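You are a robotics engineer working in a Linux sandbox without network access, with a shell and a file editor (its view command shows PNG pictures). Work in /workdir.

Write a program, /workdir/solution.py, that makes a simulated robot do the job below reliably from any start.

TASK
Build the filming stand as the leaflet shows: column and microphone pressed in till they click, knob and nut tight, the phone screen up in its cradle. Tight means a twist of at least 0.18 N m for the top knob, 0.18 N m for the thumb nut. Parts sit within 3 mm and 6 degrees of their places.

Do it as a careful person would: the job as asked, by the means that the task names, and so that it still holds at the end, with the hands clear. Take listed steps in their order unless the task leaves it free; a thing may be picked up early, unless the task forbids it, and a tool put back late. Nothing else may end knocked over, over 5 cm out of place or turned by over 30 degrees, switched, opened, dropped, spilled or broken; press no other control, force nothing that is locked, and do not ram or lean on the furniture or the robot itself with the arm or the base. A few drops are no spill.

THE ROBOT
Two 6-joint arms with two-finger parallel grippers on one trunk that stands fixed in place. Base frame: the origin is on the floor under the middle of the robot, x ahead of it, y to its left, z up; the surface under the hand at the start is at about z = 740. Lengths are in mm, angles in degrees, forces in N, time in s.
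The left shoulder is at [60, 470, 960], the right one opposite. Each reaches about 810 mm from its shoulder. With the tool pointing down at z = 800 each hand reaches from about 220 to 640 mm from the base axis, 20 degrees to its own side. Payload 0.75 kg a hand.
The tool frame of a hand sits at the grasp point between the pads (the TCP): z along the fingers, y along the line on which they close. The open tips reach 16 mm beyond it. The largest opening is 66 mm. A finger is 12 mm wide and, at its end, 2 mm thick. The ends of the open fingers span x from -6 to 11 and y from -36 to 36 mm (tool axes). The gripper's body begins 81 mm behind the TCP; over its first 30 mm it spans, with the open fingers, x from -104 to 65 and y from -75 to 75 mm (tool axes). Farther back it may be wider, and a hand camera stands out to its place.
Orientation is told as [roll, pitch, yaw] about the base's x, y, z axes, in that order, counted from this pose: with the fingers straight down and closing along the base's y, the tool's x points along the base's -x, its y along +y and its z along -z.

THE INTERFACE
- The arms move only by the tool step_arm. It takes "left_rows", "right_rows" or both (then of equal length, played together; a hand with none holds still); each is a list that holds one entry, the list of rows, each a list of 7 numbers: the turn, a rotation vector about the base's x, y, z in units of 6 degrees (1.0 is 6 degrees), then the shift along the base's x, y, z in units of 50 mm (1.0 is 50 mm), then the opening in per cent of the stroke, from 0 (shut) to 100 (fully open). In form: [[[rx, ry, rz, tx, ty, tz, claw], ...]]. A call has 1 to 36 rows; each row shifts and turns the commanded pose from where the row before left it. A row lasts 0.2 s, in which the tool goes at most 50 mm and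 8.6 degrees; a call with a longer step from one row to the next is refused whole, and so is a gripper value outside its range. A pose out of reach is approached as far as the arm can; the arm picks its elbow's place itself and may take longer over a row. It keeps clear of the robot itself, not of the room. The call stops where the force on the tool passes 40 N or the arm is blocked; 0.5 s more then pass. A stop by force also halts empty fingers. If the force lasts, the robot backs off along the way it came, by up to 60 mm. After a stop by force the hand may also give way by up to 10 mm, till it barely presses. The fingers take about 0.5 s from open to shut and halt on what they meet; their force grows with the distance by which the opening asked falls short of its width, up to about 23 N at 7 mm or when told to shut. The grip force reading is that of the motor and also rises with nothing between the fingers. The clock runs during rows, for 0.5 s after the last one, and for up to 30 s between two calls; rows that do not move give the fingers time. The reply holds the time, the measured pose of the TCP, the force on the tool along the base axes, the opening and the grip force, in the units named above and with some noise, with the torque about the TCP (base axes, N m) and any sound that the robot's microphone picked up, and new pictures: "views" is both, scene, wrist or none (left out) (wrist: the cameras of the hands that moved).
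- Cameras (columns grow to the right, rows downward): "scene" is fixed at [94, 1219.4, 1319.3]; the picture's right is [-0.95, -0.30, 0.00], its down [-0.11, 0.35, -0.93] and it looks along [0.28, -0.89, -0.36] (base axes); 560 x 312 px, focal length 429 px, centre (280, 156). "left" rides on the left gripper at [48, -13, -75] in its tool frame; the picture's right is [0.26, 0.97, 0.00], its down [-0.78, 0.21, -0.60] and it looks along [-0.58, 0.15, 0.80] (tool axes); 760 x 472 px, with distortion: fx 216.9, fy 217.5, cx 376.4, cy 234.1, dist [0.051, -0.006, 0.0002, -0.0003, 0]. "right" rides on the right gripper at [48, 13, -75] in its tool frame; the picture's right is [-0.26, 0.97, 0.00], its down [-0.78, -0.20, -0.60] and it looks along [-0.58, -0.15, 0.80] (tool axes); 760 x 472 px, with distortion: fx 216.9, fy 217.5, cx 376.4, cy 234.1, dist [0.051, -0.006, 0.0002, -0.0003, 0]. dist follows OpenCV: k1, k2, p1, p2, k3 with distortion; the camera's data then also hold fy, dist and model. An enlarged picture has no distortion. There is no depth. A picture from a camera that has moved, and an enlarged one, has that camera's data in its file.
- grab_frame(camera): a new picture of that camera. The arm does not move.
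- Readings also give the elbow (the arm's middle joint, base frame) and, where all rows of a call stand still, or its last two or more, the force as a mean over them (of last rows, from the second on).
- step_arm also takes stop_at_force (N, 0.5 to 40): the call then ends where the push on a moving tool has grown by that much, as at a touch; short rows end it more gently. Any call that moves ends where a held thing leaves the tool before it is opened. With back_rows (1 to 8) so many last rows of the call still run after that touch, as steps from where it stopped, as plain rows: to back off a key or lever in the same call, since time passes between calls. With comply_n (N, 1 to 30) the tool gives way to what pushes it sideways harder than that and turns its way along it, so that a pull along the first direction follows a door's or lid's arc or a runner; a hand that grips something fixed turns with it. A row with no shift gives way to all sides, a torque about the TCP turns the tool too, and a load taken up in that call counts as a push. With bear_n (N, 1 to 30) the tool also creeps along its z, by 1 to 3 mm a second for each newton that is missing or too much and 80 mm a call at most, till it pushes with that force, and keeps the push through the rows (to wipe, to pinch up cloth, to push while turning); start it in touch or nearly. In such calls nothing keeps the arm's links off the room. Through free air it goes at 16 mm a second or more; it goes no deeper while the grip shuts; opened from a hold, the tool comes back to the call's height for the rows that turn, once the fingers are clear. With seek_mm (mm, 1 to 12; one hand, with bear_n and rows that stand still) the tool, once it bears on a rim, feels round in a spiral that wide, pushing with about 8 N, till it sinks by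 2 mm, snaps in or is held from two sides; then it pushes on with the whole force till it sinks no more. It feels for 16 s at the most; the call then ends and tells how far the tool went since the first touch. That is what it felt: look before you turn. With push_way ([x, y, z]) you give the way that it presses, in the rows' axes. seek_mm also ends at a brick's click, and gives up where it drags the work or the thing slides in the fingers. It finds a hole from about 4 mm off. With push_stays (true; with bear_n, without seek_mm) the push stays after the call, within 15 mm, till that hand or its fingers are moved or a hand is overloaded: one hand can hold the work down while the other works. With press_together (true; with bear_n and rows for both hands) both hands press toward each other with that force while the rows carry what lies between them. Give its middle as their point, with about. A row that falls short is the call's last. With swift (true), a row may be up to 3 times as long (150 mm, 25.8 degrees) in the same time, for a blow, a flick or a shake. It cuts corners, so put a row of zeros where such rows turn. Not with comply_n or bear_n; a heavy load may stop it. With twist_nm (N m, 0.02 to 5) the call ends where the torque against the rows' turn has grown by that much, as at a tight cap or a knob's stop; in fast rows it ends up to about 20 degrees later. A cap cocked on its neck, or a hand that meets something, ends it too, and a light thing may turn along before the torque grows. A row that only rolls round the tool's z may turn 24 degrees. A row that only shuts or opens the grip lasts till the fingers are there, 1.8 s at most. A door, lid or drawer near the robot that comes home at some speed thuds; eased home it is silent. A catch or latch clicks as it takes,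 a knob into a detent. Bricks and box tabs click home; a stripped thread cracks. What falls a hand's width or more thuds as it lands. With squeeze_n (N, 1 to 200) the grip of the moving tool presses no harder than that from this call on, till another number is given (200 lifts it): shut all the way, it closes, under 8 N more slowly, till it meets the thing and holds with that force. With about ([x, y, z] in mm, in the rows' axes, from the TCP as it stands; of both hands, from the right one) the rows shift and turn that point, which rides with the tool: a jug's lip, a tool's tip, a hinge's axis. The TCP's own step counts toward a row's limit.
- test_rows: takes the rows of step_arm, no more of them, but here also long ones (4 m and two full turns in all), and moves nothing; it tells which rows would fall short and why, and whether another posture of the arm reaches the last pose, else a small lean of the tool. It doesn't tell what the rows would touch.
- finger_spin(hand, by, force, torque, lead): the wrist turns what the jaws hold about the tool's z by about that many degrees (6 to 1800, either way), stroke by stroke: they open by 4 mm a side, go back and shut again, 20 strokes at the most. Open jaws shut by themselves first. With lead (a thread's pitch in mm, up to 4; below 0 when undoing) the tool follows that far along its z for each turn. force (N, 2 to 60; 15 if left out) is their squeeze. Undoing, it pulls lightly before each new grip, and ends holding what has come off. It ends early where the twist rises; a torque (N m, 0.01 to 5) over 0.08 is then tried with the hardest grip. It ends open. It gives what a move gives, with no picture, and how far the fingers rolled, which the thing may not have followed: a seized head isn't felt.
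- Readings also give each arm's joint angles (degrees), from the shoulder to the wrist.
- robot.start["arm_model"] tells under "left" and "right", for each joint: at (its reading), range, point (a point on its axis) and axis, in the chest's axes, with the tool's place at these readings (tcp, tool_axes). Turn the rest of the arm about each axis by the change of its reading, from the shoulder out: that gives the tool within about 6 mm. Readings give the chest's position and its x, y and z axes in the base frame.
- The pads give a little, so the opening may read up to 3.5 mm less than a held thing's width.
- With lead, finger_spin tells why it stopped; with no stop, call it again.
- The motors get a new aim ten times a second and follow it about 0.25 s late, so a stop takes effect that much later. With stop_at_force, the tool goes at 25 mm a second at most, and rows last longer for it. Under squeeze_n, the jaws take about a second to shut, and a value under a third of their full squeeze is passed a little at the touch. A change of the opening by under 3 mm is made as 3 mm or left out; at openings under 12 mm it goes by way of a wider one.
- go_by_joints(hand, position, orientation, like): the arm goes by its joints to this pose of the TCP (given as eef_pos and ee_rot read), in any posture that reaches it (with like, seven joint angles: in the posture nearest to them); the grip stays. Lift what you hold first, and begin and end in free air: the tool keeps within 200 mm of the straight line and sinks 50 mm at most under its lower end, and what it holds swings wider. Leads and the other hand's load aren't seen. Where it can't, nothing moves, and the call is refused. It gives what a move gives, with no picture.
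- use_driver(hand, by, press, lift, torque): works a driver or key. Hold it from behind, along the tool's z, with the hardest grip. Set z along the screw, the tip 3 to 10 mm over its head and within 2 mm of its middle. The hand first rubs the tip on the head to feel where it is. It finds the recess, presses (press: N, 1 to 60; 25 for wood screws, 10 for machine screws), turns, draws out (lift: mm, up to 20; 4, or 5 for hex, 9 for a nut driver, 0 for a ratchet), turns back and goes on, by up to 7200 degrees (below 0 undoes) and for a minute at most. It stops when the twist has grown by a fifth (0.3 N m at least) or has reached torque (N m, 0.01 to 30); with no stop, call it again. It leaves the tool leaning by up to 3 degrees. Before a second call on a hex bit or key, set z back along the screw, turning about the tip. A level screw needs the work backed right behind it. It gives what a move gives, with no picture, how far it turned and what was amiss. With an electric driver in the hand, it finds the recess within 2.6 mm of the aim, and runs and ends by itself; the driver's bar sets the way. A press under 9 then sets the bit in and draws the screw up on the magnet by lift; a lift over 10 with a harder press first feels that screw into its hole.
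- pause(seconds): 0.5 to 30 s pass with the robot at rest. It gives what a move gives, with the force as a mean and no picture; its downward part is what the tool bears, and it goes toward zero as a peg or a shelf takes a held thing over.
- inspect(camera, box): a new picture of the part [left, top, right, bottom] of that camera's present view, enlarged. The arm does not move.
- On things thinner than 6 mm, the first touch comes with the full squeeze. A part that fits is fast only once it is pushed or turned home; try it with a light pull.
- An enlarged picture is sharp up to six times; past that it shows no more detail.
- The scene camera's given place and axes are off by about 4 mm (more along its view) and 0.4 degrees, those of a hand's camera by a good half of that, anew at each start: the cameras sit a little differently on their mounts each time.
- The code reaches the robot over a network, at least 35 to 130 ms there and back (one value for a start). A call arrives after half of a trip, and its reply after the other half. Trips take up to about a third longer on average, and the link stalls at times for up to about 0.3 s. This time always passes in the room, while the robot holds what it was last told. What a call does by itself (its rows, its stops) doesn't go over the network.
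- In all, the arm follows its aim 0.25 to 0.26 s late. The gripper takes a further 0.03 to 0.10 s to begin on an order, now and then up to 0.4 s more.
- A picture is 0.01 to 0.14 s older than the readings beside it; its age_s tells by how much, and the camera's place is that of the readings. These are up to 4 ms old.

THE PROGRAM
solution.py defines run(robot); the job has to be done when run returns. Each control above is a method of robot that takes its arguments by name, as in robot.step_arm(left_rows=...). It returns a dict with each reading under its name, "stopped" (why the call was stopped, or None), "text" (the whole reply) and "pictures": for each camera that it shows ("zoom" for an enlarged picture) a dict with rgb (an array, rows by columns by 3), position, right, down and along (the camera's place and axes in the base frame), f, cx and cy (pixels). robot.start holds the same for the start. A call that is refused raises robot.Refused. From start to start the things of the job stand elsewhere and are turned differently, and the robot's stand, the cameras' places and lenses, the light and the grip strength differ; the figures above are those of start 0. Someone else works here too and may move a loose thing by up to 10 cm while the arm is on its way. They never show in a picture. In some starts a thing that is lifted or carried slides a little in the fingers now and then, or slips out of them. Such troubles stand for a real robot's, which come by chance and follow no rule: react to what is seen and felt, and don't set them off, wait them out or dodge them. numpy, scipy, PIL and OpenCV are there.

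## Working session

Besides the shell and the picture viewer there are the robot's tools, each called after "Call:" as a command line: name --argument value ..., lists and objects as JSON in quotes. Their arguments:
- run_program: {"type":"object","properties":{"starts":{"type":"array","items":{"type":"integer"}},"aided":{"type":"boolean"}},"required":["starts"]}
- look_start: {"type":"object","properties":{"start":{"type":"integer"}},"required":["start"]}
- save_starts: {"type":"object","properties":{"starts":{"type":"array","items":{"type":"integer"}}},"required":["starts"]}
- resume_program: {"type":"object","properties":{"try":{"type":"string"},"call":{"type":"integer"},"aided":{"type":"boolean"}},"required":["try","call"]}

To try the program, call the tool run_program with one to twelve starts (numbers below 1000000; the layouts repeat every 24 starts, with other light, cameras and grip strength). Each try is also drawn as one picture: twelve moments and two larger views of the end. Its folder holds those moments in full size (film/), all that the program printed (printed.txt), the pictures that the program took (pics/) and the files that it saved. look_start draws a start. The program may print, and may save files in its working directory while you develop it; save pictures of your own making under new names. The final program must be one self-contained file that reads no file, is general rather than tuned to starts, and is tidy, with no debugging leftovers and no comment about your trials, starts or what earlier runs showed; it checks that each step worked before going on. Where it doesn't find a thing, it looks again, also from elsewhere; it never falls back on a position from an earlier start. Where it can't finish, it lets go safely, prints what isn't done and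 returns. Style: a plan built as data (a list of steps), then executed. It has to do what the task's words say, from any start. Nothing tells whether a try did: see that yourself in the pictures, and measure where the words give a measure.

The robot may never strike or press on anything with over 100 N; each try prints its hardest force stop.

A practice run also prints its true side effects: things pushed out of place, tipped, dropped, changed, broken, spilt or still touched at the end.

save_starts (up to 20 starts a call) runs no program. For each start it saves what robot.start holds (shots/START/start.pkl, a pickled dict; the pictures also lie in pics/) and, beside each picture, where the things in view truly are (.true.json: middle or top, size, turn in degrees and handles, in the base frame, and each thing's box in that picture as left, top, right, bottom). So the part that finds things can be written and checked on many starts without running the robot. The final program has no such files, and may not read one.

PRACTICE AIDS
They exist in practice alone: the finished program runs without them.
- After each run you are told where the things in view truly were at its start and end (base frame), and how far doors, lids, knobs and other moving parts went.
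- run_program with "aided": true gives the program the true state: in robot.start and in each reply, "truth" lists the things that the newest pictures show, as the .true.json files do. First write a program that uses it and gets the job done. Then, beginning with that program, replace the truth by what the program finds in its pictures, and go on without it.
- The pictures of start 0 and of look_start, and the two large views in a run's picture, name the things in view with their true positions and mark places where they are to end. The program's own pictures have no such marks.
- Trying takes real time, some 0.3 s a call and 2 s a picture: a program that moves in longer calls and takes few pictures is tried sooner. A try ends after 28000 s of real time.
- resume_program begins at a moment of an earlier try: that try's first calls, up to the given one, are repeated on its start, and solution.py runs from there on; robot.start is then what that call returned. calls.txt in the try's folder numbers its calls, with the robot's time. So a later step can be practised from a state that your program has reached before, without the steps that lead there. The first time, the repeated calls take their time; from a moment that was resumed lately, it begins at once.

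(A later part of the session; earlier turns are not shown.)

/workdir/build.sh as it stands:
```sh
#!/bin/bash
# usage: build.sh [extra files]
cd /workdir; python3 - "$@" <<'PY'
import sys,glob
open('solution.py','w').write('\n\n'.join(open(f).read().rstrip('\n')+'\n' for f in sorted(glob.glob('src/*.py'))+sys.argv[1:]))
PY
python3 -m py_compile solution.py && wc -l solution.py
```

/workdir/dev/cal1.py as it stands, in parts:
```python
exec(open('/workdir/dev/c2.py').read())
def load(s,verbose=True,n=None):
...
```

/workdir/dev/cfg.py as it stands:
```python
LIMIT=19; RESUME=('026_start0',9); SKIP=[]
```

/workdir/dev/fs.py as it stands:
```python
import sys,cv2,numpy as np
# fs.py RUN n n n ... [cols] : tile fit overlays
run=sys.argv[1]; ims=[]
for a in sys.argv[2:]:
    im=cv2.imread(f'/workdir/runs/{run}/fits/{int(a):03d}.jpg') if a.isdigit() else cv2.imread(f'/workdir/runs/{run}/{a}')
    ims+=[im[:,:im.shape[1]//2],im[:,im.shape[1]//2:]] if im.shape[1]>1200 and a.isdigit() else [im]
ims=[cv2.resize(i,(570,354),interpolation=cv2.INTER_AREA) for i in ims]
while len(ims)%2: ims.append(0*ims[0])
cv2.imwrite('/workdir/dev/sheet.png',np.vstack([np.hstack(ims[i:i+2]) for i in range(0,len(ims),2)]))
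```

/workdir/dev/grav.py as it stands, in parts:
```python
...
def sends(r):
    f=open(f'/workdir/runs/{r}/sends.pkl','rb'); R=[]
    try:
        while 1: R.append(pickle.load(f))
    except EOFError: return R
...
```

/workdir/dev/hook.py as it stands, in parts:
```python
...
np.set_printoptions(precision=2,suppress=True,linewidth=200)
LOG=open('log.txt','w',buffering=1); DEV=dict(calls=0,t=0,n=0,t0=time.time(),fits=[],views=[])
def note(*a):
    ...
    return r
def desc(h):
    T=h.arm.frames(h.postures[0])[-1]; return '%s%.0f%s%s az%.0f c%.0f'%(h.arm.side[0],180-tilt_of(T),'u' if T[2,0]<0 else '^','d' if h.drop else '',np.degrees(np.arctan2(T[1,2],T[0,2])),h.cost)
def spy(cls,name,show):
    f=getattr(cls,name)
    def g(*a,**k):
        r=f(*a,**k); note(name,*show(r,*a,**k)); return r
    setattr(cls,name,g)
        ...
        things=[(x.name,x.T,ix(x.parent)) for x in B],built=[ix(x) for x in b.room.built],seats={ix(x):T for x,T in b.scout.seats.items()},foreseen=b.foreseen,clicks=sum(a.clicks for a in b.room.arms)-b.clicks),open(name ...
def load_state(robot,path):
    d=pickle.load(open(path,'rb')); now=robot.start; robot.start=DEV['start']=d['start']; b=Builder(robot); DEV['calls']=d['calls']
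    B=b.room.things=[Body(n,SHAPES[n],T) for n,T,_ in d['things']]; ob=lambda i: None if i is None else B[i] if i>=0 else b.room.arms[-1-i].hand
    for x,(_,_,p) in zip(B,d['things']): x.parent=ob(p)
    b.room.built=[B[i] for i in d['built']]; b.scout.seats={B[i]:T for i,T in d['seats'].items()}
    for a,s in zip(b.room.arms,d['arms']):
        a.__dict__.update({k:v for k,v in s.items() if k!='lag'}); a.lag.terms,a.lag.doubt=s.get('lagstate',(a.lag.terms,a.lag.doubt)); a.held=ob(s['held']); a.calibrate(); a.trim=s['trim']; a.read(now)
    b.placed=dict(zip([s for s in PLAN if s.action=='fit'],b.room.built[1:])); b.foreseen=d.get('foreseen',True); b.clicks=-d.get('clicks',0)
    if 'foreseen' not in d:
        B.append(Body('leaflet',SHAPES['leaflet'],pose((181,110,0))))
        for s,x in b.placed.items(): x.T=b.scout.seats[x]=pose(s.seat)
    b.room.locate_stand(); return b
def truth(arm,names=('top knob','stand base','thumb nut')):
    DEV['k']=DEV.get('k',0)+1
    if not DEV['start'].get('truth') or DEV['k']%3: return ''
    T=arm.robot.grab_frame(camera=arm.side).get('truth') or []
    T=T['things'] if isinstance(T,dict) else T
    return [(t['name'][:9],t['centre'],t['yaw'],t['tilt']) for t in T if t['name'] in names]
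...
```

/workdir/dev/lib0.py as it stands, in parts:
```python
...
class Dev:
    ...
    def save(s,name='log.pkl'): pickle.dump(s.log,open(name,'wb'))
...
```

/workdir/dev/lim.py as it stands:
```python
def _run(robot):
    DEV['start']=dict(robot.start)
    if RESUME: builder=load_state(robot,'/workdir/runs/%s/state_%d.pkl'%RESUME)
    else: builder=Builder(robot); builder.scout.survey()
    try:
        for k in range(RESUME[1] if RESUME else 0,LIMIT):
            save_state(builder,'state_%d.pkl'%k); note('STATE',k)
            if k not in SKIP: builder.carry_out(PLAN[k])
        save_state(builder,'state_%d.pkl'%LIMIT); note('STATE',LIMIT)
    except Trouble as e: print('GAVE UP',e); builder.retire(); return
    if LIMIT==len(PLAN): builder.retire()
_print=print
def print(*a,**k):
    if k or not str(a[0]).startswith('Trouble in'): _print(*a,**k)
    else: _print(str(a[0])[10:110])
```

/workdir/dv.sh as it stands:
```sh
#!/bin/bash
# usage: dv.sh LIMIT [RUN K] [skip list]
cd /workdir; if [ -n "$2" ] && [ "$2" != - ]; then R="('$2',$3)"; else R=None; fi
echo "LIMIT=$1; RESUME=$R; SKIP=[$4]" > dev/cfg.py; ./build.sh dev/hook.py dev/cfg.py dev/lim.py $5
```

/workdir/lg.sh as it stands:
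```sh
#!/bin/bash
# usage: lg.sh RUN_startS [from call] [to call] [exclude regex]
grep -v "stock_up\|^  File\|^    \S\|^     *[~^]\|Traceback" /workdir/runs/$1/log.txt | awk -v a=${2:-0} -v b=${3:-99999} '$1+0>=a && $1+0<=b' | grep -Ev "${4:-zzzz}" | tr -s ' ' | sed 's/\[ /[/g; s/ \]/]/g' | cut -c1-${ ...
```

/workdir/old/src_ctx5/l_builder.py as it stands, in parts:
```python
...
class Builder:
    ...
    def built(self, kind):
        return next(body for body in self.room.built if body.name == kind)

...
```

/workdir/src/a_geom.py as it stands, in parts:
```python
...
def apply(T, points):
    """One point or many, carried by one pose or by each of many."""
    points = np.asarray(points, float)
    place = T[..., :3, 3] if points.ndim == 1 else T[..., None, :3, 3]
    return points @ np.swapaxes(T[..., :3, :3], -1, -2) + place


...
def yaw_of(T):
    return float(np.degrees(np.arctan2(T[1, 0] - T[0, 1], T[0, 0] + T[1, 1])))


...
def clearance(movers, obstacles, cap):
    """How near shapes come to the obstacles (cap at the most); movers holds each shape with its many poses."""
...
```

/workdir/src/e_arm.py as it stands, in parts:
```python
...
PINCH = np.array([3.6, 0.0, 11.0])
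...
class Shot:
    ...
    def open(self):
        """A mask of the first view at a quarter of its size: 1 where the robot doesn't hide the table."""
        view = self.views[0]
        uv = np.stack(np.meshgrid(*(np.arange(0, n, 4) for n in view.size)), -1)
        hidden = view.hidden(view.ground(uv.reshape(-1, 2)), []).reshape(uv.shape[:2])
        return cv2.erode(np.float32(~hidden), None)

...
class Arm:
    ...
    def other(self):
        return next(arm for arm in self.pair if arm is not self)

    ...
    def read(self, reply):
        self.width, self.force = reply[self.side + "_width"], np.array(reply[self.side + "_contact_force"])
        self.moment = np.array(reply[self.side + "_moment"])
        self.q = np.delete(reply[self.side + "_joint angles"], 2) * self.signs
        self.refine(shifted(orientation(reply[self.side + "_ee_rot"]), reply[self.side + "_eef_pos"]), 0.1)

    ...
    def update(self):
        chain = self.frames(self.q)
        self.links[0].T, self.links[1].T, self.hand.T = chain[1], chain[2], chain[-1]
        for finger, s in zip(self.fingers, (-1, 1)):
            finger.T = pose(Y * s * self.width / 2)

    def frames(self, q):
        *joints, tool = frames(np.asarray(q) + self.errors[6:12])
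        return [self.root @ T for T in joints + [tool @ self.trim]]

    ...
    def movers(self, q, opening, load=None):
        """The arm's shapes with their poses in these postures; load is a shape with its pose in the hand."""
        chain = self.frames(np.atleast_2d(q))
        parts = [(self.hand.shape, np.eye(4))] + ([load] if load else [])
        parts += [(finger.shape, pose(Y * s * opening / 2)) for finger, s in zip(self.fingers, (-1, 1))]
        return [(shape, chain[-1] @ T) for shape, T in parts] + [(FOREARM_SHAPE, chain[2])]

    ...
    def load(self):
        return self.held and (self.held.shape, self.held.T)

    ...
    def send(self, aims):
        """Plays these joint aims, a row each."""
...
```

View /workdir/dev/sheet.png

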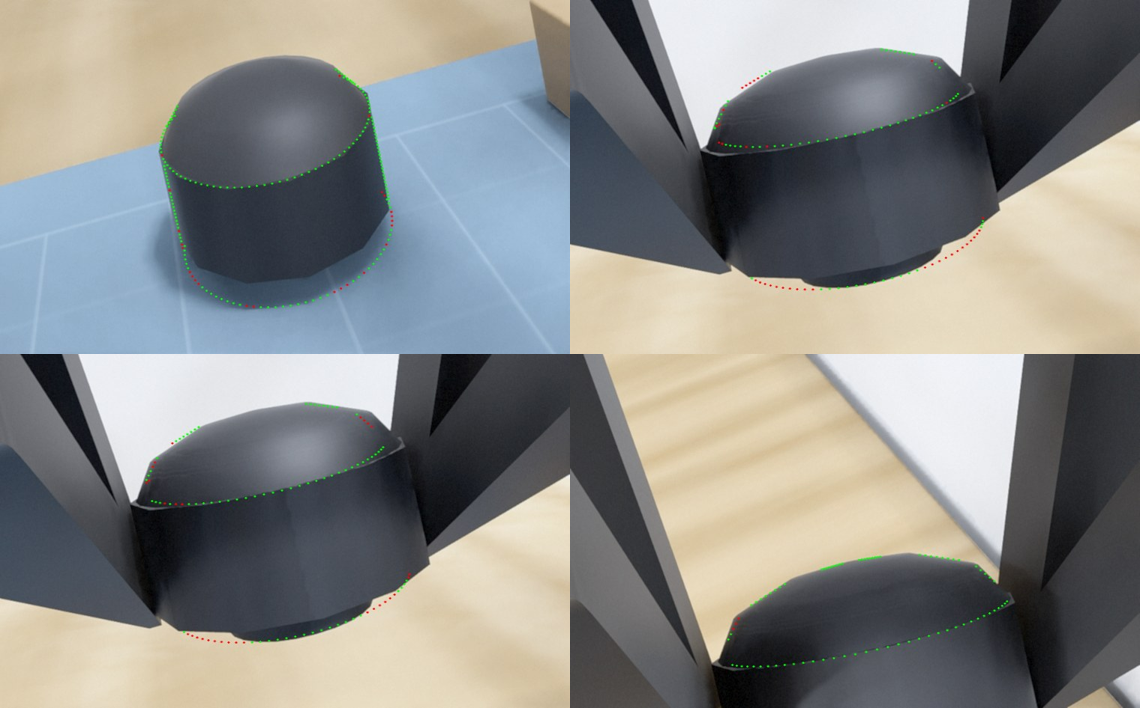

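```bash
cd /workdir && grep stroke runs/029_start0/log.txt | tr -s ' ' | sed 's/\[ /[/g; s/ \]/]/g; s/stroke //; s/top knob/K/; s/stand bas/B/; s/thumb nut/N/' | cut -c1-200 | awk 'NR==1||NR%3==0||NR>26' | head -34; W=150 ./lg.sh 029_start0 900 1500 "  try|look_at_load|grip |stroke|study" | cut -c1-170 | head -70
```

```text
 609 1120 0.11 [0.11 0.01 0.1] [-2.7 -4. -2.8] [0.7 0.7 -1. 0.2 0.2 -0.2] [-2.6 1.2 0.5] 
 642 1175 0.13 [0.02 -0.09 0.09] [-8.1 5.4 0.4] [-0.2 -0.1 0. -0.3 -0.2 -0.2] [-1.3 -3.4 23.3] 
 654 1202 0.12 [0.15 -0.02 0.07] [-7.5 5.4 -0.6] [0.2 0.3 0.6 -0.4 -0.3 -0.] [-1.1 -2.1 24.] 
 666 1229 0.13 [0.09 -0.03 0.09] [-7.2 4.7 -0.3] [-0. 0.5 0.2 -0.4 -0.3 0.1] [-0.9 -1.8 23.9] 
 678 1256 0.18 [-0.05 -0.04 0.12] [-9.1 4.7 0.7] [0.5 0.3 0.9 -0.3 -0.2 0.3] [0.1 -1.3 23.] 
 690 1283 0.15 [0.04 0.06 0.1] [-7.2 4.8 1.2] [0.4 0.7 0.3 -0.1 -0.2 0.] [-0.1 -1.5 24.3] 
 702 1310 0.11 [0.14 0.01 0.06] [-7.4 4.4 0.5] [0.5 1.2 -0. -0.4 -0.3 0.] [-0.8 0.2 23.7] 
 714 1338 0.12 [-0.2 -0.02 0.08] [-6.7 3.6 -0.6] [0.5 -0.1 -0.5 -0.3 -0.4 -0.4] [-0.5 -1.7 23.1] 
 726 1365 0.15 [-0.17 -0.15 0.09] [-8.8 5.3 -0.4] [0.8 0.3 0.3 -0.1 -0.4 -0.7] [0.4 -1.4 24.6] 
 738 1392 0.13 [-0.06 -0.16 0.09] [-6.9 5. 0.2] [0.8 -0.2 0.3 -0.1 -0.4 -0.7] [1.1 -1.3 24.7] 
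 742 1402 0.13 [-0.07 -0.13 0.09] [-6.4 3.4 0.1] [0.4 0.2 0.3 -0.1 -0.2 -0.5] [-0.9 -1.5 23.9] 
 746 1411 0.23 [0.15 -0.11 0.17] [-7.9 5.5 -0.3] [0.9 1.1 0.1 -0.2 -0.1 -0.4] [-0.6 -1.1 23.3] 
 750 1420 0.32 [0.06 -0.12 0.27] [-7.7 4.5 1.2] [1. 0.3 0.9 -0.2 -0.1 0.2] [0.3 -0.4 23.2] 
 754 1429 0.48 [0.12 -0.12 0.44] [-6. 2.6 0.7] [0.9 0. -0.5 -0.3 0.8 0.7] [-0.9 -1. 24.4] 
 758 1438 0.29 [-0.01 -0.12 0.27] [-4.1 0.6 -0.6] [0.7 -1.8 0.1 -0.5 0.3 0.3] [-0.5 -0.5 22.9] 
 762 1447 0.34 [-0.01 -0.14 0.31] [-5.7 1.5 -0.4] [0.7 -0.3 1. -0.3 0.2 0.1] [-0.3 -0.3 23.8] 
 766 1457 0.31 [-0.03 -0.09 0.3] [-3.3 0.7 0.] [0.7 -2.3 -0.2 -0.5 0.1 0.2] [0.3 -1.2 23.] 
 958 1770 0.12 [0.18 -0.08 0.1] [-6.2 -6.9 -2.2] [0.1 -0.2 0.1 0.3 0.2 -0.1] [0.1 -0.9 0.4] 
1022 1886 0.14 [0.05 -0.21 0.12] [-4.1 0.9 0.8] [-0.6 -1.7 0.6 0.1 -0.5 -0.1] [1.1 1.8 23.] 
1026 1893 0.15 [0.02 -0.18 0.13] [-5.3 2.1 0.6] [-0.3 -1.6 -0.6 0.1 -0.5 -0.3] [0.1 1.3 22.9] 
1030 1900 -0.00 [0.04 0. 0.] [1.7 -1.7 -0.5] [-0.4 -2.1 0.3 -0. -0.5 -0.6] [1.4 0.6 21.6] 
1034 1908 0.15 [0.01 -0.1 0.12] [-6.1 3.3 0.4] [-0.6 -0.9 0.7 -0.2 -0.5 -0.1] [-0.3 0.5 23.] 
1038 1915 0.17 [-0.04 -0.23 0.15] [-3.3 -0.7 -0.4] [-0.8 -1.3 -0.7 0.2 -0.6 -0.2] [-0.7 -0.2 23.] 
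1042 1922 -0.03 [0.06 -0.03 -0.02] [2.2 -2.5 0.2] [-0.5 -1.4 -0.6 0.1 -0.3 -0.2] [-0.4 0.1 22.2] 
1046 1930 0.09 [0.05 -0.22 0.06] [-6.4 1.9 0.9] [-0.4 -1.2 0.9 0.1 -0.8 -0.2] [0. 0.6 22.3] 
1050 1938 0.13 [0.04 -0.22 0.11] [-3.1 -0.1 -0.3] [-0.5 -1.3 -0.4 -0.1 -0.8 -0.3] [0.7 -0.3 22.3] 
1054 1945 0.12 [-0.08 -0.11 0.1] [-4.7 1.8 -0.2] [-0.9 -1.1 -0.4 0.1 -0.5 -0.4] [-0.6 -0.1 23.1] 
1058 1952 0.14 [0. -0.13 0.12] [-4.1 -0.1 0.3] [-0.7 -1.3 -0.1 -0.1 -0.6 -0.2] [0.1 0. 21.8] 
1062 1960 0.17 [-0.05 -0.11 0.15] [-3. 0. 0.4] [-0.6 -1.5 0.3 -0.3 -0.6 -0.3] [0.2 0.5 22.7] 
1066 1967 0.13 [0. -0.21 0.1] [-6.7 5.1 0.6] [-0.1 -1.4 0.3 0.2 -0.6 -0.3] [-0.7 -0.2 22.5] 
1070 1975 0.10 [-0.06 -0.18 0.07] [-5.7 3.1 0.2] [-0.5 -1.2 -0.5 0. -0.5 -0.3] [-0.1 -0.4 22.7] 
1074 1982 0.11 [-0.02 -0.17 0.07] [-8.7 5.2 -0.5] [-0.2 -1.3 0.8 -0. -0.6 -0.3] [-0.2 0.2 22.9] 
1078 1989 0.11 [0.03 -0.14 0.09] [-4.4 2. -0.4] [-0.4 -2.3 0.5 -0. -0.8 -0.6] [-0.4 -0.4 22.3] 
1082 1996 0.12 [0.02 -0.18 0.1] [-6.4 2.6 0.3] [-0.1 -2.7 -0.1 -0. -0.7 -0.7] [-0.4 0. 23.2] 
 900 1688 dipped [0.66 0.12 39.9 5.16 4.76 -0.02] 40.20
 901 1690 drawn [-0.57 0.81 35.9 4.91 4.78 -0.16]
 902 1692 enter 2 [0.71 -0.71 0.] sank 5.14 [-0.23 -0.16 35.06 0.06 0.13 -0.25]
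 903 1693 slide 6.00 29.06 [0.56 0.77 34.5 0.19 -0.14 -0.17]
 904 1695 slide 5.00 29.50 [0.86 -0.01 31.86 -0.02 -0.04 -0.24]
 905 1696 slide 10.00 24.00 [-0.25 0.57 22.74 0.2 0.08 -0.06]
 910 1701 GAUGE weight [-0.22 -0.42 0.35 0.03 0.09 -0.]
 910 1701 STATE 14
 910 1701 choose ===== weight [36. -261. 0.] r55u az-48 c20 | r55u az27 c13 [0. 0. 11.] True
 912 1708 fit392 look_at weight 0.88/229 | weight[2.2 -0.4 0.2 -0.5 0.4 0.]
 929 1730 enter 0 None sank 6.89 [0.73 0.47 21.31 -0.04 -0.01 0.04]
 930 1731 slide 6.00 15.31 [0.88 0.32 15.58 0.02 0.04 -0.09]
 931 1732 slide 12.00 3.58 [1.31 0.55 11.32 0.38 -0.49 -0.11]
 932 1734 slide 5.00 6.32 [0.91 0.02 7.94 0.05 -0.23 -0.2]
 933 1736 slide 10.00 -2.06 [0.19 0.57 0.06 0.18 -0.29 -0.06]
 938 1740 GAUGE weight [-0.25 0.33 0.57 0.32 -0.09 0.]
 938 1740 STATE 15
 938 1740 choose ===== nut [-120. -287. 0.] r56u az92 c25 | r55u az27 c3 [-0. 0. 13.] True
 940 1747 fit398 look_at nut 0.97/203 | nut[2.4 1. 0.3 -0.6 -2.6 -0.2]
 957 1768 enter 0 None sank 8.39 [-0.14 0.14 7.81 0.02 0.22 -0.21]
 967 1776 fit404 gauge nut 0.93/387 | nut[0. -0.3 -3.1 0.5 0.2 -4.7]
 967 1776 GAUGE nut [-0.04 -0.32 7.9 0.34 0.05 -4.74]
 967 1776 STATE 16
 967 1776 TURN l60u az-63 c10 50 r30^ az7 c11 [-22. -20. 22.] 7.90
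 967 1776 TROUBLE there is no free way for the right arm
1003 1843 TURN l60u az-70 c12 50 r60u az10 c12 [-22. -20. 22.] 7.90
1012 1870 brace 6 0.00 [-0.6 0.2 10.5]
1013 1871 brace 12 0.40 [-0.3 -1. 18.4]
1014 1873 brace 18 0.36 [1. 3.1 21.5]
1184 2185 > stopped in row 9 (right hand): the force on the tool passed its limit at 48 N (the readings are from after the stop); the commanded pose i
1184 2185 TROUBLE the left arm was stopped (stopped in row 9 (right hand): the force on the tool passed its limit at 48 N (the readings are from after
1190 2192 > heard: pop
1191 2194 > stopped in row 5 (right hand): the arm was blocked (hand on something outside); the commanded pose is now the measured one
1191 2194 TROUBLE the right arm was stopped (stopped in row 5 (right hand): the arm was blocked (hand on something outside); the commanded pose is now
1193 2201 > stopped in row 8 (right hand): the arm was blocked (hand on something outside); the commanded pose is now the measured one
1193 2201 TROUBLE the right arm was stopped (stopped in row 8 (right hand): the arm was blocked (hand on something outside); the commanded pose is now
1225 2255 TURN l60u az-69 c25 75 r60u az17 c0 [-22. 20. 22.] 7.49
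1235 2283 brace 6 0.00 [1. 2.7 10.2]
1236 2285 brace 12 0.16 [0.5 0.8 16.9]
1237 2286 brace 18 0.04 [0.5 -0.9 24.2]
1240 2291 TROUBLE the nut is not where it was
1279 2363 TURN r54u az18 c6 50 l30^ az-3 c2 [-58. 20. 22.] 7.76
1289 2392 brace 6 0.00 [-1.2 1.6 8.7]
1290 2394 brace 12 0.02 [0.9 -1.1 18.4]
1291 2395 brace 18 0.14 [1.9 -3.9 20.2]
1306 2421 TROUBLE the nut is not between the fingers
1349 2497 TURN l49u az-73 c43 50 r60u az17 c0 [-22. 20. 22.] 4.26
1358 2524 brace 6 0.00 [0.2 -0.6 13.5]
1359 2526 brace 12 0.09 [0.5 0.4 17.4]
1360 2528 brace 18 0.17 [1.3 1.1 24.7]
1363 2532 TROUBLE the nut is not where it was
1402 2602 TURN r54u az18 c49 50 l30^ az-3 c2 [-58. 20. 22.] 5.85
1413 2635 brace 6 0.00 [-0.5 0.2 12.]
1414 2637 brace 12 0.09 [0.2 -0.9 16.3]
1415 2638 brace 18 0.13 [2.6 -8.1 20.9]
1459 2722 TROUBLE the nut is not between the fingers
1459 2722 TROUBLE 'tighten nut' failed again and again
1461 2724 > heard: snap
1470 2745 real 4429.50
```

```bash
cd /workdir && python3 - <<'E'
import re
L=open('runs/029_start0/log.txt').read().split('\n')
out=[]
for l in L:
    if l[:4].strip().isdigit() and 1015<int(l[:4])<1195:
        if 'stroke' in l:
            v=re.findall(r'\[([^\]]*)\]',l); out.append('%s T%s F%s B%s'%(l[:4],l.split()[3],np if 0 else ' '.join(v[1].split()),' '.join(v[3].split())))
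        elif 'grip 0 ' in l: out.append('w'+l.split()[-1])
s=' '.join(out); print(s[-1900:])
E
sed -n '780,795p' runs/029_start0/calls.txt; ls runs/029_start0/pics | tail -3; ls runs/029_start0/film; grep -A1 "^12[34].* fit" runs/029_start0/log.txt | cut -c1-150
```

```text
22 T0.14 F-4.1 0.9 0.8 B1.1 1.8 23. w24.60 1026 T0.15 F-5.3 2.1 0.6 B0.1 1.3 22.9 w24.60 1030 T-0.00 F1.7 -1.7 -0.5 B1.4 0.6 21.6 w25.10 1034 T0.15 F-6.1 3.3 0.4 B-0.3 0.5 23. w24.40 1038 T0.17 F-3.3 -0.7 -0.4 B-0.7 -0.2 23. w24.80 1042 T-0.03 F2.2 -2.5 0.2 B-0.4 0.1 22.2 w24.90 1046 T0.09 F-6.4 1.9 0.9 B0. 0.6 22.3 w24.40 1050 T0.13 F-3.1 -0.1 -0.3 B0.7 -0.3 22.3 w25.10 1054 T0.12 F-4.7 1.8 -0.2 B-0.6 -0.1 23.1 w24.40 1058 T0.14 F-4.1 -0.1 0.3 B0.1 0. 21.8 w24.90 1062 T0.17 F-3. 0. 0.4 B0.2 0.5 22.7 w24.90 1066 T0.13 F-6.7 5.1 0.6 B-0.7 -0.2 22.5 w24.20 1070 T0.10 F-5.7 3.1 0.2 B-0.1 -0.4 22.7 w25.10 1074 T0.11 F-8.7 5.2 -0.5 B-0.2 0.2 22.9 w24.60 1078 T0.11 F-4.4 2. -0.4 B-0.4 -0.4 22.3 w24.80 1082 T0.12 F-6.4 2.6 0.3 B-0.4 0. 23.2 w25.10 1086 T0.14 F-5. 2.2 -0.6 B0. -0.8 22.7 w24.10 1090 T0.17 F-3.8 0. -0.3 B-0.3 -0.4 23.2 w25.10 1094 T0.14 F-4.2 0. 0. B-0.2 0. 21.7 w24.60 1098 T0.11 F-5.5 2.2 0. B0.9 0.1 23. w24.80 1102 T0.13 F-4.2 -0.2 -0.1 B-0.4 -0.2 23. w25.10 1106 T0.11 F-6.9 3.1 0.4 B0.5 0.1 23. w24.10 1110 T0.14 F-4.9 1.3 -0.2 B0.7 0.7 23. w25.10 1114 T0.13 F-6.8 3.4 -0.1 B0.1 0.6 24.5 w24.60 1118 T0.17 F-5.9 1.6 0.9 B0.3 0.7 22.7 w24.60 1122 T0.13 F-4.4 1. 1.1 B-0.6 0.4 21.9 w25.10 1126 T0.14 F-5.9 2.3 0.2 B-1.1 -0.2 22.6 w24.10 1130 T0.17 F-5.1 1.1 0.4 B0.5 -0.7 22.4 w25.10 1134 T0.13 F-4.2 -0.1 0.2 B0. -1.1 22.2 w24.80 1138 T0.13 F-5.1 1.4 0.1 B-0.3 -1. 22.5 w24.50 1142 T0.17 F-2. -1.3 0.2 B0.5 -0.1 21.9 w25.10 1146 T0.14 F-5.6 1.4 0.5 B0.1 0.2 22. w24.40 1150 T0.12 F-4.6 1.7 0.4 B0.8 0.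 23.9 w24.80 1154 T0.13 F-3.8 0.3 -0.3 B-0.1 0.4 22.8 w24.90 1158 T0.10 F-5.7 1.9 0.3 B0. -0.3 22.7 w24.40 1162 T0.15 F-7.2 2.1 0.2 B0.9 -0.3 22.8 w25.10 1166 T0.12 F-5.6 2.2 1.5 B0.3 -0.4 22.7 w24.40 1170 T0.13 F-3. -0.4 1. B0. 0.2 23.5 w24.90 1174 T0.17 F-3.3 0. 0.6 B0.9 -0.5 22.6 w24.90 1178 T0.15 F-8.6 4.3 0.3 B-0.4 0.3 23.4 w24.20 1182 T0.14 F-6. 1.9 0.6 B0. -0.4 23.6
780 1483.7 s step_arm
781 1485.1 s step_arm
782 1486.5 s step_arm
783 1488.1 s step_arm
784 1489.7 s step_arm
785 1491.3 s step_arm
786 1493.4 s step_arm
787 1493.5 s inspect
788 1498.0 s step_arm
789 1501.6 s step_arm
790 1501.7 s inspect
791 1509.8 s step_arm
792 1510.5 s step_arm
793 1510.6 s inspect
794 1510.7 s inspect
795 1512.6 s step_arm
987_zoom.png
999_zoom.json
999_zoom.png
00_680s.png
01_765s.png
02_898s.png
03_1012s.png
04_1184s.png
05_1315s.png
06_1534s.png
07_1701s.png
08_1989s.png
09_2209s.png
10_2583s.png
11_2745s.png
1240  2291 fit408 study column 0.00/0 long s 0.00/0 boom 0.50/15 washer 0.00/0 knob 0.00/0 weight 0.77/143 weight 0.78/235 nut 0.41/103 | base[ 0.5  0
1240  2291 TROUBLE the nut is not where it was
```

```bash
cd /workdir && python3 - <<'E'
import pickle,numpy as np
np.set_printoptions(precision=1,suppress=True,linewidth=200)
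f=open('runs/029_start0/sends.pkl','rb'); R=[]
while True:
    try: R.append(pickle.load(f))
    except EOFError: break
for r in R:
    if 1176<=r['call']<=1194: print(r['call'],r['t'],r['side'],r['who'][:2],len(r['aims']),'q',r['q'],'aim',r['aim'],r['force'])
E
grep -h "stopped in\|heard" runs/029_start0/log.txt | cut -c1-420; grep -n "11[78][0-9] .*stroke" runs/029_start0/log.txt | tail -2| cut -c1-220; python3 dev/fs.py 029_start0 film/08_1989s.png film/09_2209s.png 407 408
```

```text
1176 2170.8 left ['follow', 'stroke'] 10 q [-46.3  45.7  49.7  40.3  33.9 -43. ] aim [-46.5  45.7  47.9  40.4  34.2 -43.3] [-4.7  4.9 -1.2]
1177 2171.8 left ['grip', 'g'] 1 q [-46.3  46.   49.1  40.2  34.1 -43. ] aim [-46.5  45.7  47.9  40.4  34.2 -43.3] [-2.   0.6  0.5]
1178 2174.4 left ['follow', 'stroke'] 10 q [-30.9  54.2  33.7 -46.8  50.3  62.4] aim [-31.   53.8  32.7 -47.1  50.4  61.9] [-8.6  4.3  0.3]
1179 2175.4 left ['grip', 'g'] 1 q [-30.9  54.2  33.7 -46.6  50.4  62. ] aim [-31.   53.8  32.7 -47.1  50.4  61.9] [-3.5  2.6 -0.4]
1180 2178.0 left ['follow', 'stroke'] 10 q [-46.2  46.1  48.9  39.4  34.  -42.4] aim [-46.5  45.9  47.5  40.2  34.2 -43.2] [-4.1  5.3 -0.8]
1181 2179.6 left ['grip', 'g'] 1 q [-46.3  46.4  48.2  39.4  34.4 -42.4] aim [-46.5  45.9  47.5  40.2  34.2 -43.2] [-3.6  1.5  0.7]
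1182 2182.2 left ['follow', 'stroke'] 10 q [-31.1  53.9  34.1 -46.5  49.8  62.2] aim [-30.9  53.9  32.7 -46.9  50.4  61.8] [-6.   1.9  0.6]
1183 2183.2 left ['grip', 'g'] 1 q [-30.8  54.6  33.1 -46.4  50.8  61.8] aim [-30.9  53.9  32.7 -46.9  50.4  61.8] [-8.2  4.3 -1.1]
1184 2185.3 left ['follow', 'stroke'] 10 q [-43.6  41.9  55.3  13.1  26.7  -6.8] aim [-43.6  41.9  55.3  13.1  26.7  -6.8] [-6.2  6.7  5.1]
1185 2186.5 left ['relax', 'withdraw'] 3 q [-43.6  41.8  55.4  13.   26.6  -6.4] aim [-43.7  40.9  54.4  13.2  26.6  -7.1] [-7.3 10.6 -2.8]
1186 2187.3 left ['grip', 'g'] 1 q [-43.6  41.8  55.3  13.1  26.6  -6.3] aim [-43.7  40.9  54.4  13.2  26.6  -7.1] [-7.1  9.9 -3.1]
1187 2189.3 left ['follow', 'glide'] 7 q [-43.4  39.6  58.5  14.1  28.3  -5.1] aim [-44.8  33.8  58.9  14.1  29.4  -7.6] [ 16.4 -10.9  -1.8]
1189 2191.5 right ['relax', 'withdraw'] 3 q [ 59.5  53.5  78.5 -97.3  42.2 119. ] aim [ 60.4  52.2  79.3 -97.   41.8 120.6] [ -2.3  -1.9 -21.3]
1190 2192.5 right ['grip', 'g'] 1 q [ 59.6  53.5  78.5 -97.3  42.2 120.2] aim [ 60.4  52.2  79.3 -97.   41.8 120.6] [ -3.6  -0.2 -21.1]
1191 2194.0 right ['follow', 'glide'] 7 q [ 59.9  53.5  79.  -96.1  43.3 119. ] aim [ 59.9  53.5  79.  -96.1  43.3 119. ] [-4.  -2.9 -4.4]
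1192 2198.4 left ['follow', 'travel'] 18 q [ -7.8 -19.  107.2  -0.3  88.8   0.7] aim [ -8.  -20.7 104.7  -0.   90.5  -0.1] [ 2.6 -1.3  0.8]
1193 2200.6 right ['follow', 'travel'] 36 q [ 62.8  51.3  86.3 -95.5  46.4 120.4] aim [ 62.8  51.3  86.3 -95.5  46.4 120.4] [-2.4 -3.6  1.7]
1194 2205.1 right ['follow', 'travel'] 19 q [ 38.3   2.1  93.6 -11.5  74.1  34.2] aim [ 37.6   0.4  94.5 -10.9  73.9  33.4] [ 0.9  0.5 -3.6]
1184  2185   > stopped in row 9 (right hand): the force on the tool passed its limit at 48 N (the readings are from after the stop); the commanded pose is now the measured one
1184  2185 TROUBLE the left arm was stopped (stopped in row 9 (right hand): the force on the tool passed its limit at 48 N (the readings are from after the stop); the commanded pose is now the measured one)
1190  2192   > heard: pop
1191  2194   > stopped in row 5 (right hand): the arm was blocked (hand on something outside); the commanded pose is now the measured one
1191  2194 TROUBLE the right arm was stopped (stopped in row 5 (right hand): the arm was blocked (hand on something outside); the commanded pose is now the measured one)
1193  2201   > stopped in row 8 (right hand): the arm was blocked (hand on something outside); the commanded pose is now the measured one
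1193  2201 TROUBLE the right arm was stopped (stopped in row 8 (right hand): the arm was blocked (hand on something outside); the commanded pose is now the measured one)
1461  2724   > heard: snap
758:1178  2174 stroke 0.15 [ 0.12 -0.15  0.1 ] [-8.6  4.3  0.3] [-0.3 -0.2 -0.2 -0.1 -0.4 -0.4] [-0.4  0.3 23.4] 
761:1182  2182 stroke 0.14 [ 0.05 -0.22  0.11] [-6.   1.9  0.6] [-0.6 -1.2  0.3  0.1 -0.6 -0.2] [ 0.  -0.4 23.6] 
```

View /workdir/dev/sheet.png

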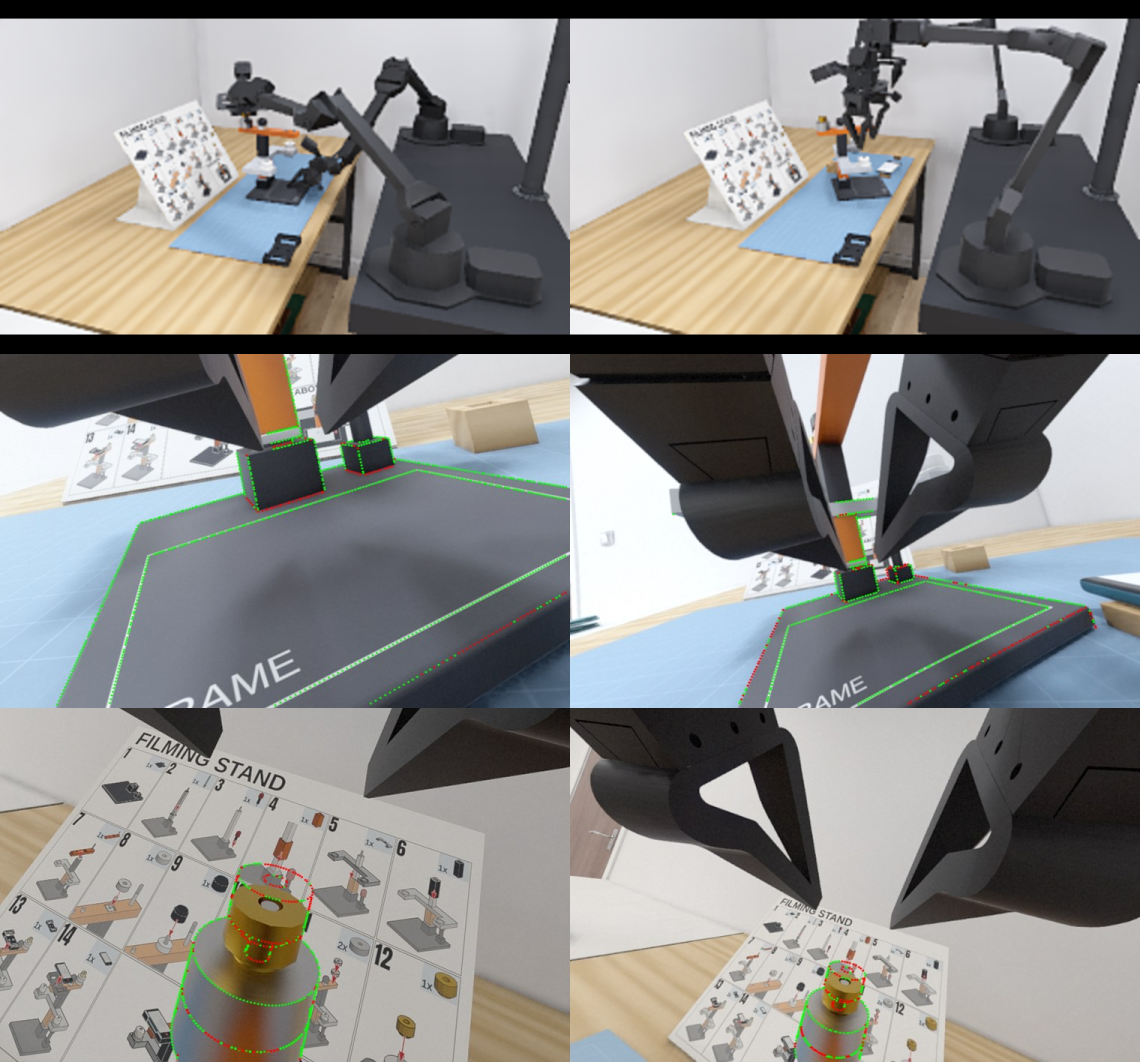

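```bash
cd /workdir && cat > dev/st.py <<'E'
exec(open('/workdir/dev/c2.py').read())
exec(open('/workdir/dev/hook.py').read().split("LOG=open")[0])
DEV={}
def note(*a): pass
H=open('/workdir/dev/hook.py').read(); exec(H[H.index('def load_state'):H.index('def truth(')]); exec(H[H.index('def desc'):H.index('def spy(')])
class R0:
    Refused=Exception
def state(run,k):
    p=f'/workdir/runs/{run}/state_{k}.pkl'; r=R0(); r.start=pickle.load(open(p,'rb'))['start']; return load_state(r,p)
def sends(run):
    f=open(f'/workdir/runs/{run}/sends.pkl','rb'); R=[]
    while True:
        try: R.append(pickle.load(f))
        except EOFError: return R
E
cat > /tmp/t.py <<'E'
exec(open('/workdir/dev/st.py').read())
b=state('029_start0',16); R=sends('029_start0'); room=b.room; arms={a.side:a for a in room.arms}
for r in R:
    if r['call'] in (1011,1012,1013,1014,1021,1022,1024,1180,1181,1182,1183,1184,1185,1187,1189,1190,1191,1193):
        a=arms[r['side']]; T=a.frames(r['q'])[-1]; a.q=r['q']; a.width=45; a.update()
        near=[(o.name,round(float(clearance(a.movers(r['q'],45 if a.side=='left' else 0),[o],30)[0]),1)) for o in room.built+a.other.bodies]
        print(r['call'],a.side,apply(T,PINCH).round(1),(apply(a.frames(r['aim'])[-1],PINCH)-apply(T,PINCH)).round(),[x for x in near if x[1]<14])
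print(room.built[0].T[:3,3],yaw_of(room.built[0].T),room.built[-1].place)
E
python3 /tmp/t.py
```

```text
1011 right [-32.3 -17.   20.6] [3. 4. 6.] [('base', 2.3)]
1012 right [-32.8 -16.1  20.2] [-4. -1. -7.] [('base', 1.9)]
1013 right [-33.7 -13.9  20.2] [ -7.  -6. -19.] [('base', 1.9)]
1014 right [-34.5 -12.6  20. ] [-11. -11. -31.] [('base', 1.6)]
1021 left [ 98.1  -4.4 250.7] [ 2. -1. 13.] [('weight', 8.6), ('nut', 9.2)]
1022 left [ 96.7  -3.9 250.4] [ 1.  1. 11.] [('knob', 9.4), ('weight', 8.5), ('nut', 8.4)]
1024 left [ 96.9  -4.7 249.5] [ 2. -1. 14.] [('weight', 7.3), ('nut', 8.5)]
1180 left [ 97.   -3.8 243.4] [ 1. -3. 14.] [('knob', 10.6), ('weight', 12.3), ('weight', 2.4), ('nut', 9.6)]
1181 left [ 97.9  -4.  243.4] [ 0. -2. 14.] [('knob', 11.0), ('weight', 12.3), ('weight', 2.8), ('nut', 9.8)]
1182 left [ 96.7  -3.4 243.2] [ 1. -0. 12.] [('knob', 4.6), ('weight', 12.2), ('weight', 2.7), ('nut', 8.8)]
1183 left [ 98.   -1.3 241.1] [-0. -2. 14.] [('knob', 5.6), ('weight', 10.5), ('weight', 1.9), ('nut', 9.7)]
1184 left [ 77.6 -12.5 241.4] [0. 0. 0.] [('boom', 0.1), ('knob', 4.5), ('weight', 11.4), ('weight', 1.7), ('nut', -1.7)]
1185 left [ 77.4 -12.8 241.7] [ 1. -1. 19.] [('boom', -0.2), ('knob', 4.7), ('weight', 11.8), ('weight', 2.2), ('nut', -2.0)]
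1187 left [ 71.7   1.  239.2] [-17.  -6.  65.] [('column', 6.9), ('washer', 13.4), ('knob', -2.9), ('weight', 10.1), ('weight', 2.4), ('nut', 5.8)]
1189 right [-11.7 -23.3  41.9] [-8.  7.  9.] [('boom', -2.9)]
1190 right [-12.6 -22.3  41.9] [-7.  6.  9.] [('boom', -1.8)]
1191 right [-15.3 -27.4  39.4] [0. 0. 0.] [('boom', -1.2)]
1193 right [-50.4 -45.4  25.2] [0. 0. 0.] [('base', 6.7)]
[-11.9    2.95  -0.02] -3.0414594599671174 [ 98.24  -3.42 241.57]
```

```bash
cd /workdir && cat > dev/x9.py <<'E'
def _run(robot):
    DEV['start']=dict(robot.start); b=load_state(robot,'/workdir/runs/029_start0/state_16.pkl'); arm=b.room.arms[1]
    f=open('/workdir/runs/029_start0/sends.pkl','rb')
    while True:
        r=pickle.load(f)
        if r['call']==1184: break
    def show(tag):
        x=arm.robot.inspect(camera='scene',box=[190,60,390,210]); Image.fromarray(x['pictures']['zoom']['rgb']).save('s_%s.png'%tag)
        T=x.get('truth') or []; T=T['things'] if isinstance(T,dict) else T
        note(tag,[(t['name'][:9],t['centre'],t['yaw'],t['tilt']) for t in T if t['name'] in('top knob','stand base','thumb nut','square column')],[(a.side,apply(a.hand.T,PINCH),a.force) for a in b.room.arms])
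    arm.aim,arm.opening=r['aim0'],45.5
    note(arm.q,r['q0']); note(r['aims'])
    try: arm.send(r['aims'])
    except Trouble: pass
    show('after')
E
./dv.sh 19 029_start0 16 "" dev/x9.py; sed -n '1182,1185p' runs/029_start0/calls.txt
```

```text
2544 solution.py
1182 2182.2 s step_arm
1183 2183.2 s step_arm
1184 2185.3 s step_arm
1185 2186.5 s step_arm
```

Call:
resume_program --try "029_start0" --call 1183 --aided true

```text
start 0: the program ran to its end; ended at 2186 s after 2 calls; force stops 1, the hardest at 54 N; side effects: rig base is still touched; rig weight1 is still touched; rig knob is still touched; picture: runs/030_start0/film.png
truly, at the start (base frame, mm): short spacer middle [423.0, 122.0, 773.0], turned -163.0 degrees; long spacer middle [383.0, 22.0, 783.0], turned -8.0 degrees; lamp yoke middle [625.0, 328.0, 754.0], turned 90.0 degrees; spot lamp middle [634.0, -249.0, 769.0], turned -109.0 degrees; spot lamp middle [630.0, -358.0, 769.0], turned -91.0 degrees; camera boom middle [503.0, 255.0, 774.0], turned 0.0 degrees; thick washer middle [544.0, -369.0, 750.0], turned 93.0 degrees; counterweight middle [503.0, -154.0, 752.0], turned 10.0 degrees; counterweight middle [551.0, -256.0, 752.0], turned -65.0 degrees; phone cradle middle [381.0, 343.0, 753.0], turned 91.0 degrees; phone middle [425.0, -195.0, 762.0], turned -90.0 degrees; square column middle [567.0, -157.0, 759.0], turned -122.0 degrees; top knob middle [488.0, -359.0, 758.0], turned -180.0 degrees; thumb nut middle [395.0, -282.0, 754.0], turned 101.0 degrees; microphone middle [498.0, -300.0, 756.0], turned -12.0 degrees; stand base middle [500.0, 5.0, 767.0], turned -90.0 degrees
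truly, at the end (base frame, mm): short spacer middle [536.0, -11.0, 833.0], turned -72.0 degrees; long spacer middle [540.0, -23.0, 913.0], turned 20.0 degrees; lamp yoke middle [510.0, -26.0, 868.0], turned -72.0 degrees; spot lamp middle [516.0, -125.0, 860.0], turned -27.0 degrees; spot lamp middle [458.0, 55.0, 890.0], turned 108.0 degrees; camera boom middle [525.0, -41.0, 977.0], turned -67.0 degrees; thick washer middle [544.0, -31.0, 970.0], turned 40.0 degrees; counterweight middle [594.0, -11.0, 972.0], turned -26.0 degrees; counterweight middle [595.0, -12.0, 984.0], turned 32.0 degrees; phone cradle middle [382.0, 343.0, 753.0], turned 91.0 degrees; phone middle [426.0, -195.0, 762.0], turned -90.0 degrees; square column middle [538.0, -18.0, 879.0], turned -162.0 degrees; top knob middle [544.0, -34.0, 986.0], turned -127.0 degrees; microphone middle [555.0, -66.0, 801.0], turned -86.0 degrees; stand base middle [481.0, -22.0, 779.0], turned -71.0 degrees; blue parts board middle [516.0, 5.0, 759.0], turned -90.0 degrees
```

```bash
cd /workdir; cut -c1-330 runs/030_start0/log.txt; ls runs/030_start0 runs/030_start0/film
```

```text
 967     0 [-30.79  54.55  33.11 -46.43  50.79  61.8 ] [-30.8   54.56  33.1  -46.43  50.78  61.79]
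 967     0 [[-32.54  47.88  41.7  -44.38  42.43  58.4 ]
 [-34.09  44.92  47.32 -40.56  35.62  53.06]
 [-35.75  42.89  51.16 -34.13  29.73  44.7 ]
 [-37.51  41.57  53.62 -24.07  25.07  32.44]
 [-39.33  40.9   54.89  -9.87  22.23  15.92]
 [-41.18  40.83  55.03   6.73  21.85  -3.06]
 [-43.    42.95  53.13  21.89  24.46 -20.58]
 [-44.78  44.12  50.98  33.1   28.67 -34.02]
 [-46.47  45.98  47.52  40.43  34.25 -43.36]
 [-46.47  45.98  47.52  40.43  34.25 -43.36]]
 968  2186   > stopped in row 9 (left hand): the force on the tool passed its limit at 54 N (the readings are from after the stop); the commanded pose is now the measured one
 968  2186 TROUBLE the left arm was stopped (stopped in row 9 (left hand): the force on the tool passed its limit at 54 N (the readings are from after the stop); the commanded pose is now the measured one)
 969  2186 after [('square co', [538.0, -18.0, 879.0], -162.0, 9), ('top knob', [544.0, -34.0, 986.0], -127.0, 9), ('thumb nut', [595.0, -14.0, 998.0], 162.0, 9), ('stand bas', [481.0, -22.0, 779.0], -71.0, 9)] [('right', array([-25.72, -20.64,  32.39]), array([-11. , -11.8,   7.3])), ('left', array([ 77.56, -12.56, 242.2 ]), ar
 969  2186 real 3308.89
runs/030_start0:
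calls.txt
film
film.png
log.txt
pics
printed.txt
s_after.png
sends.pkl
solution.py

runs/030_start0/film:
00_680s.png
01_765s.png
02_849s.png
03_946s.png
04_1067s.png
05_1184s.png
06_1315s.png
07_1458s.png
08_1615s.png
09_1793s.png
10_1989s.png
11_2186s.png
```

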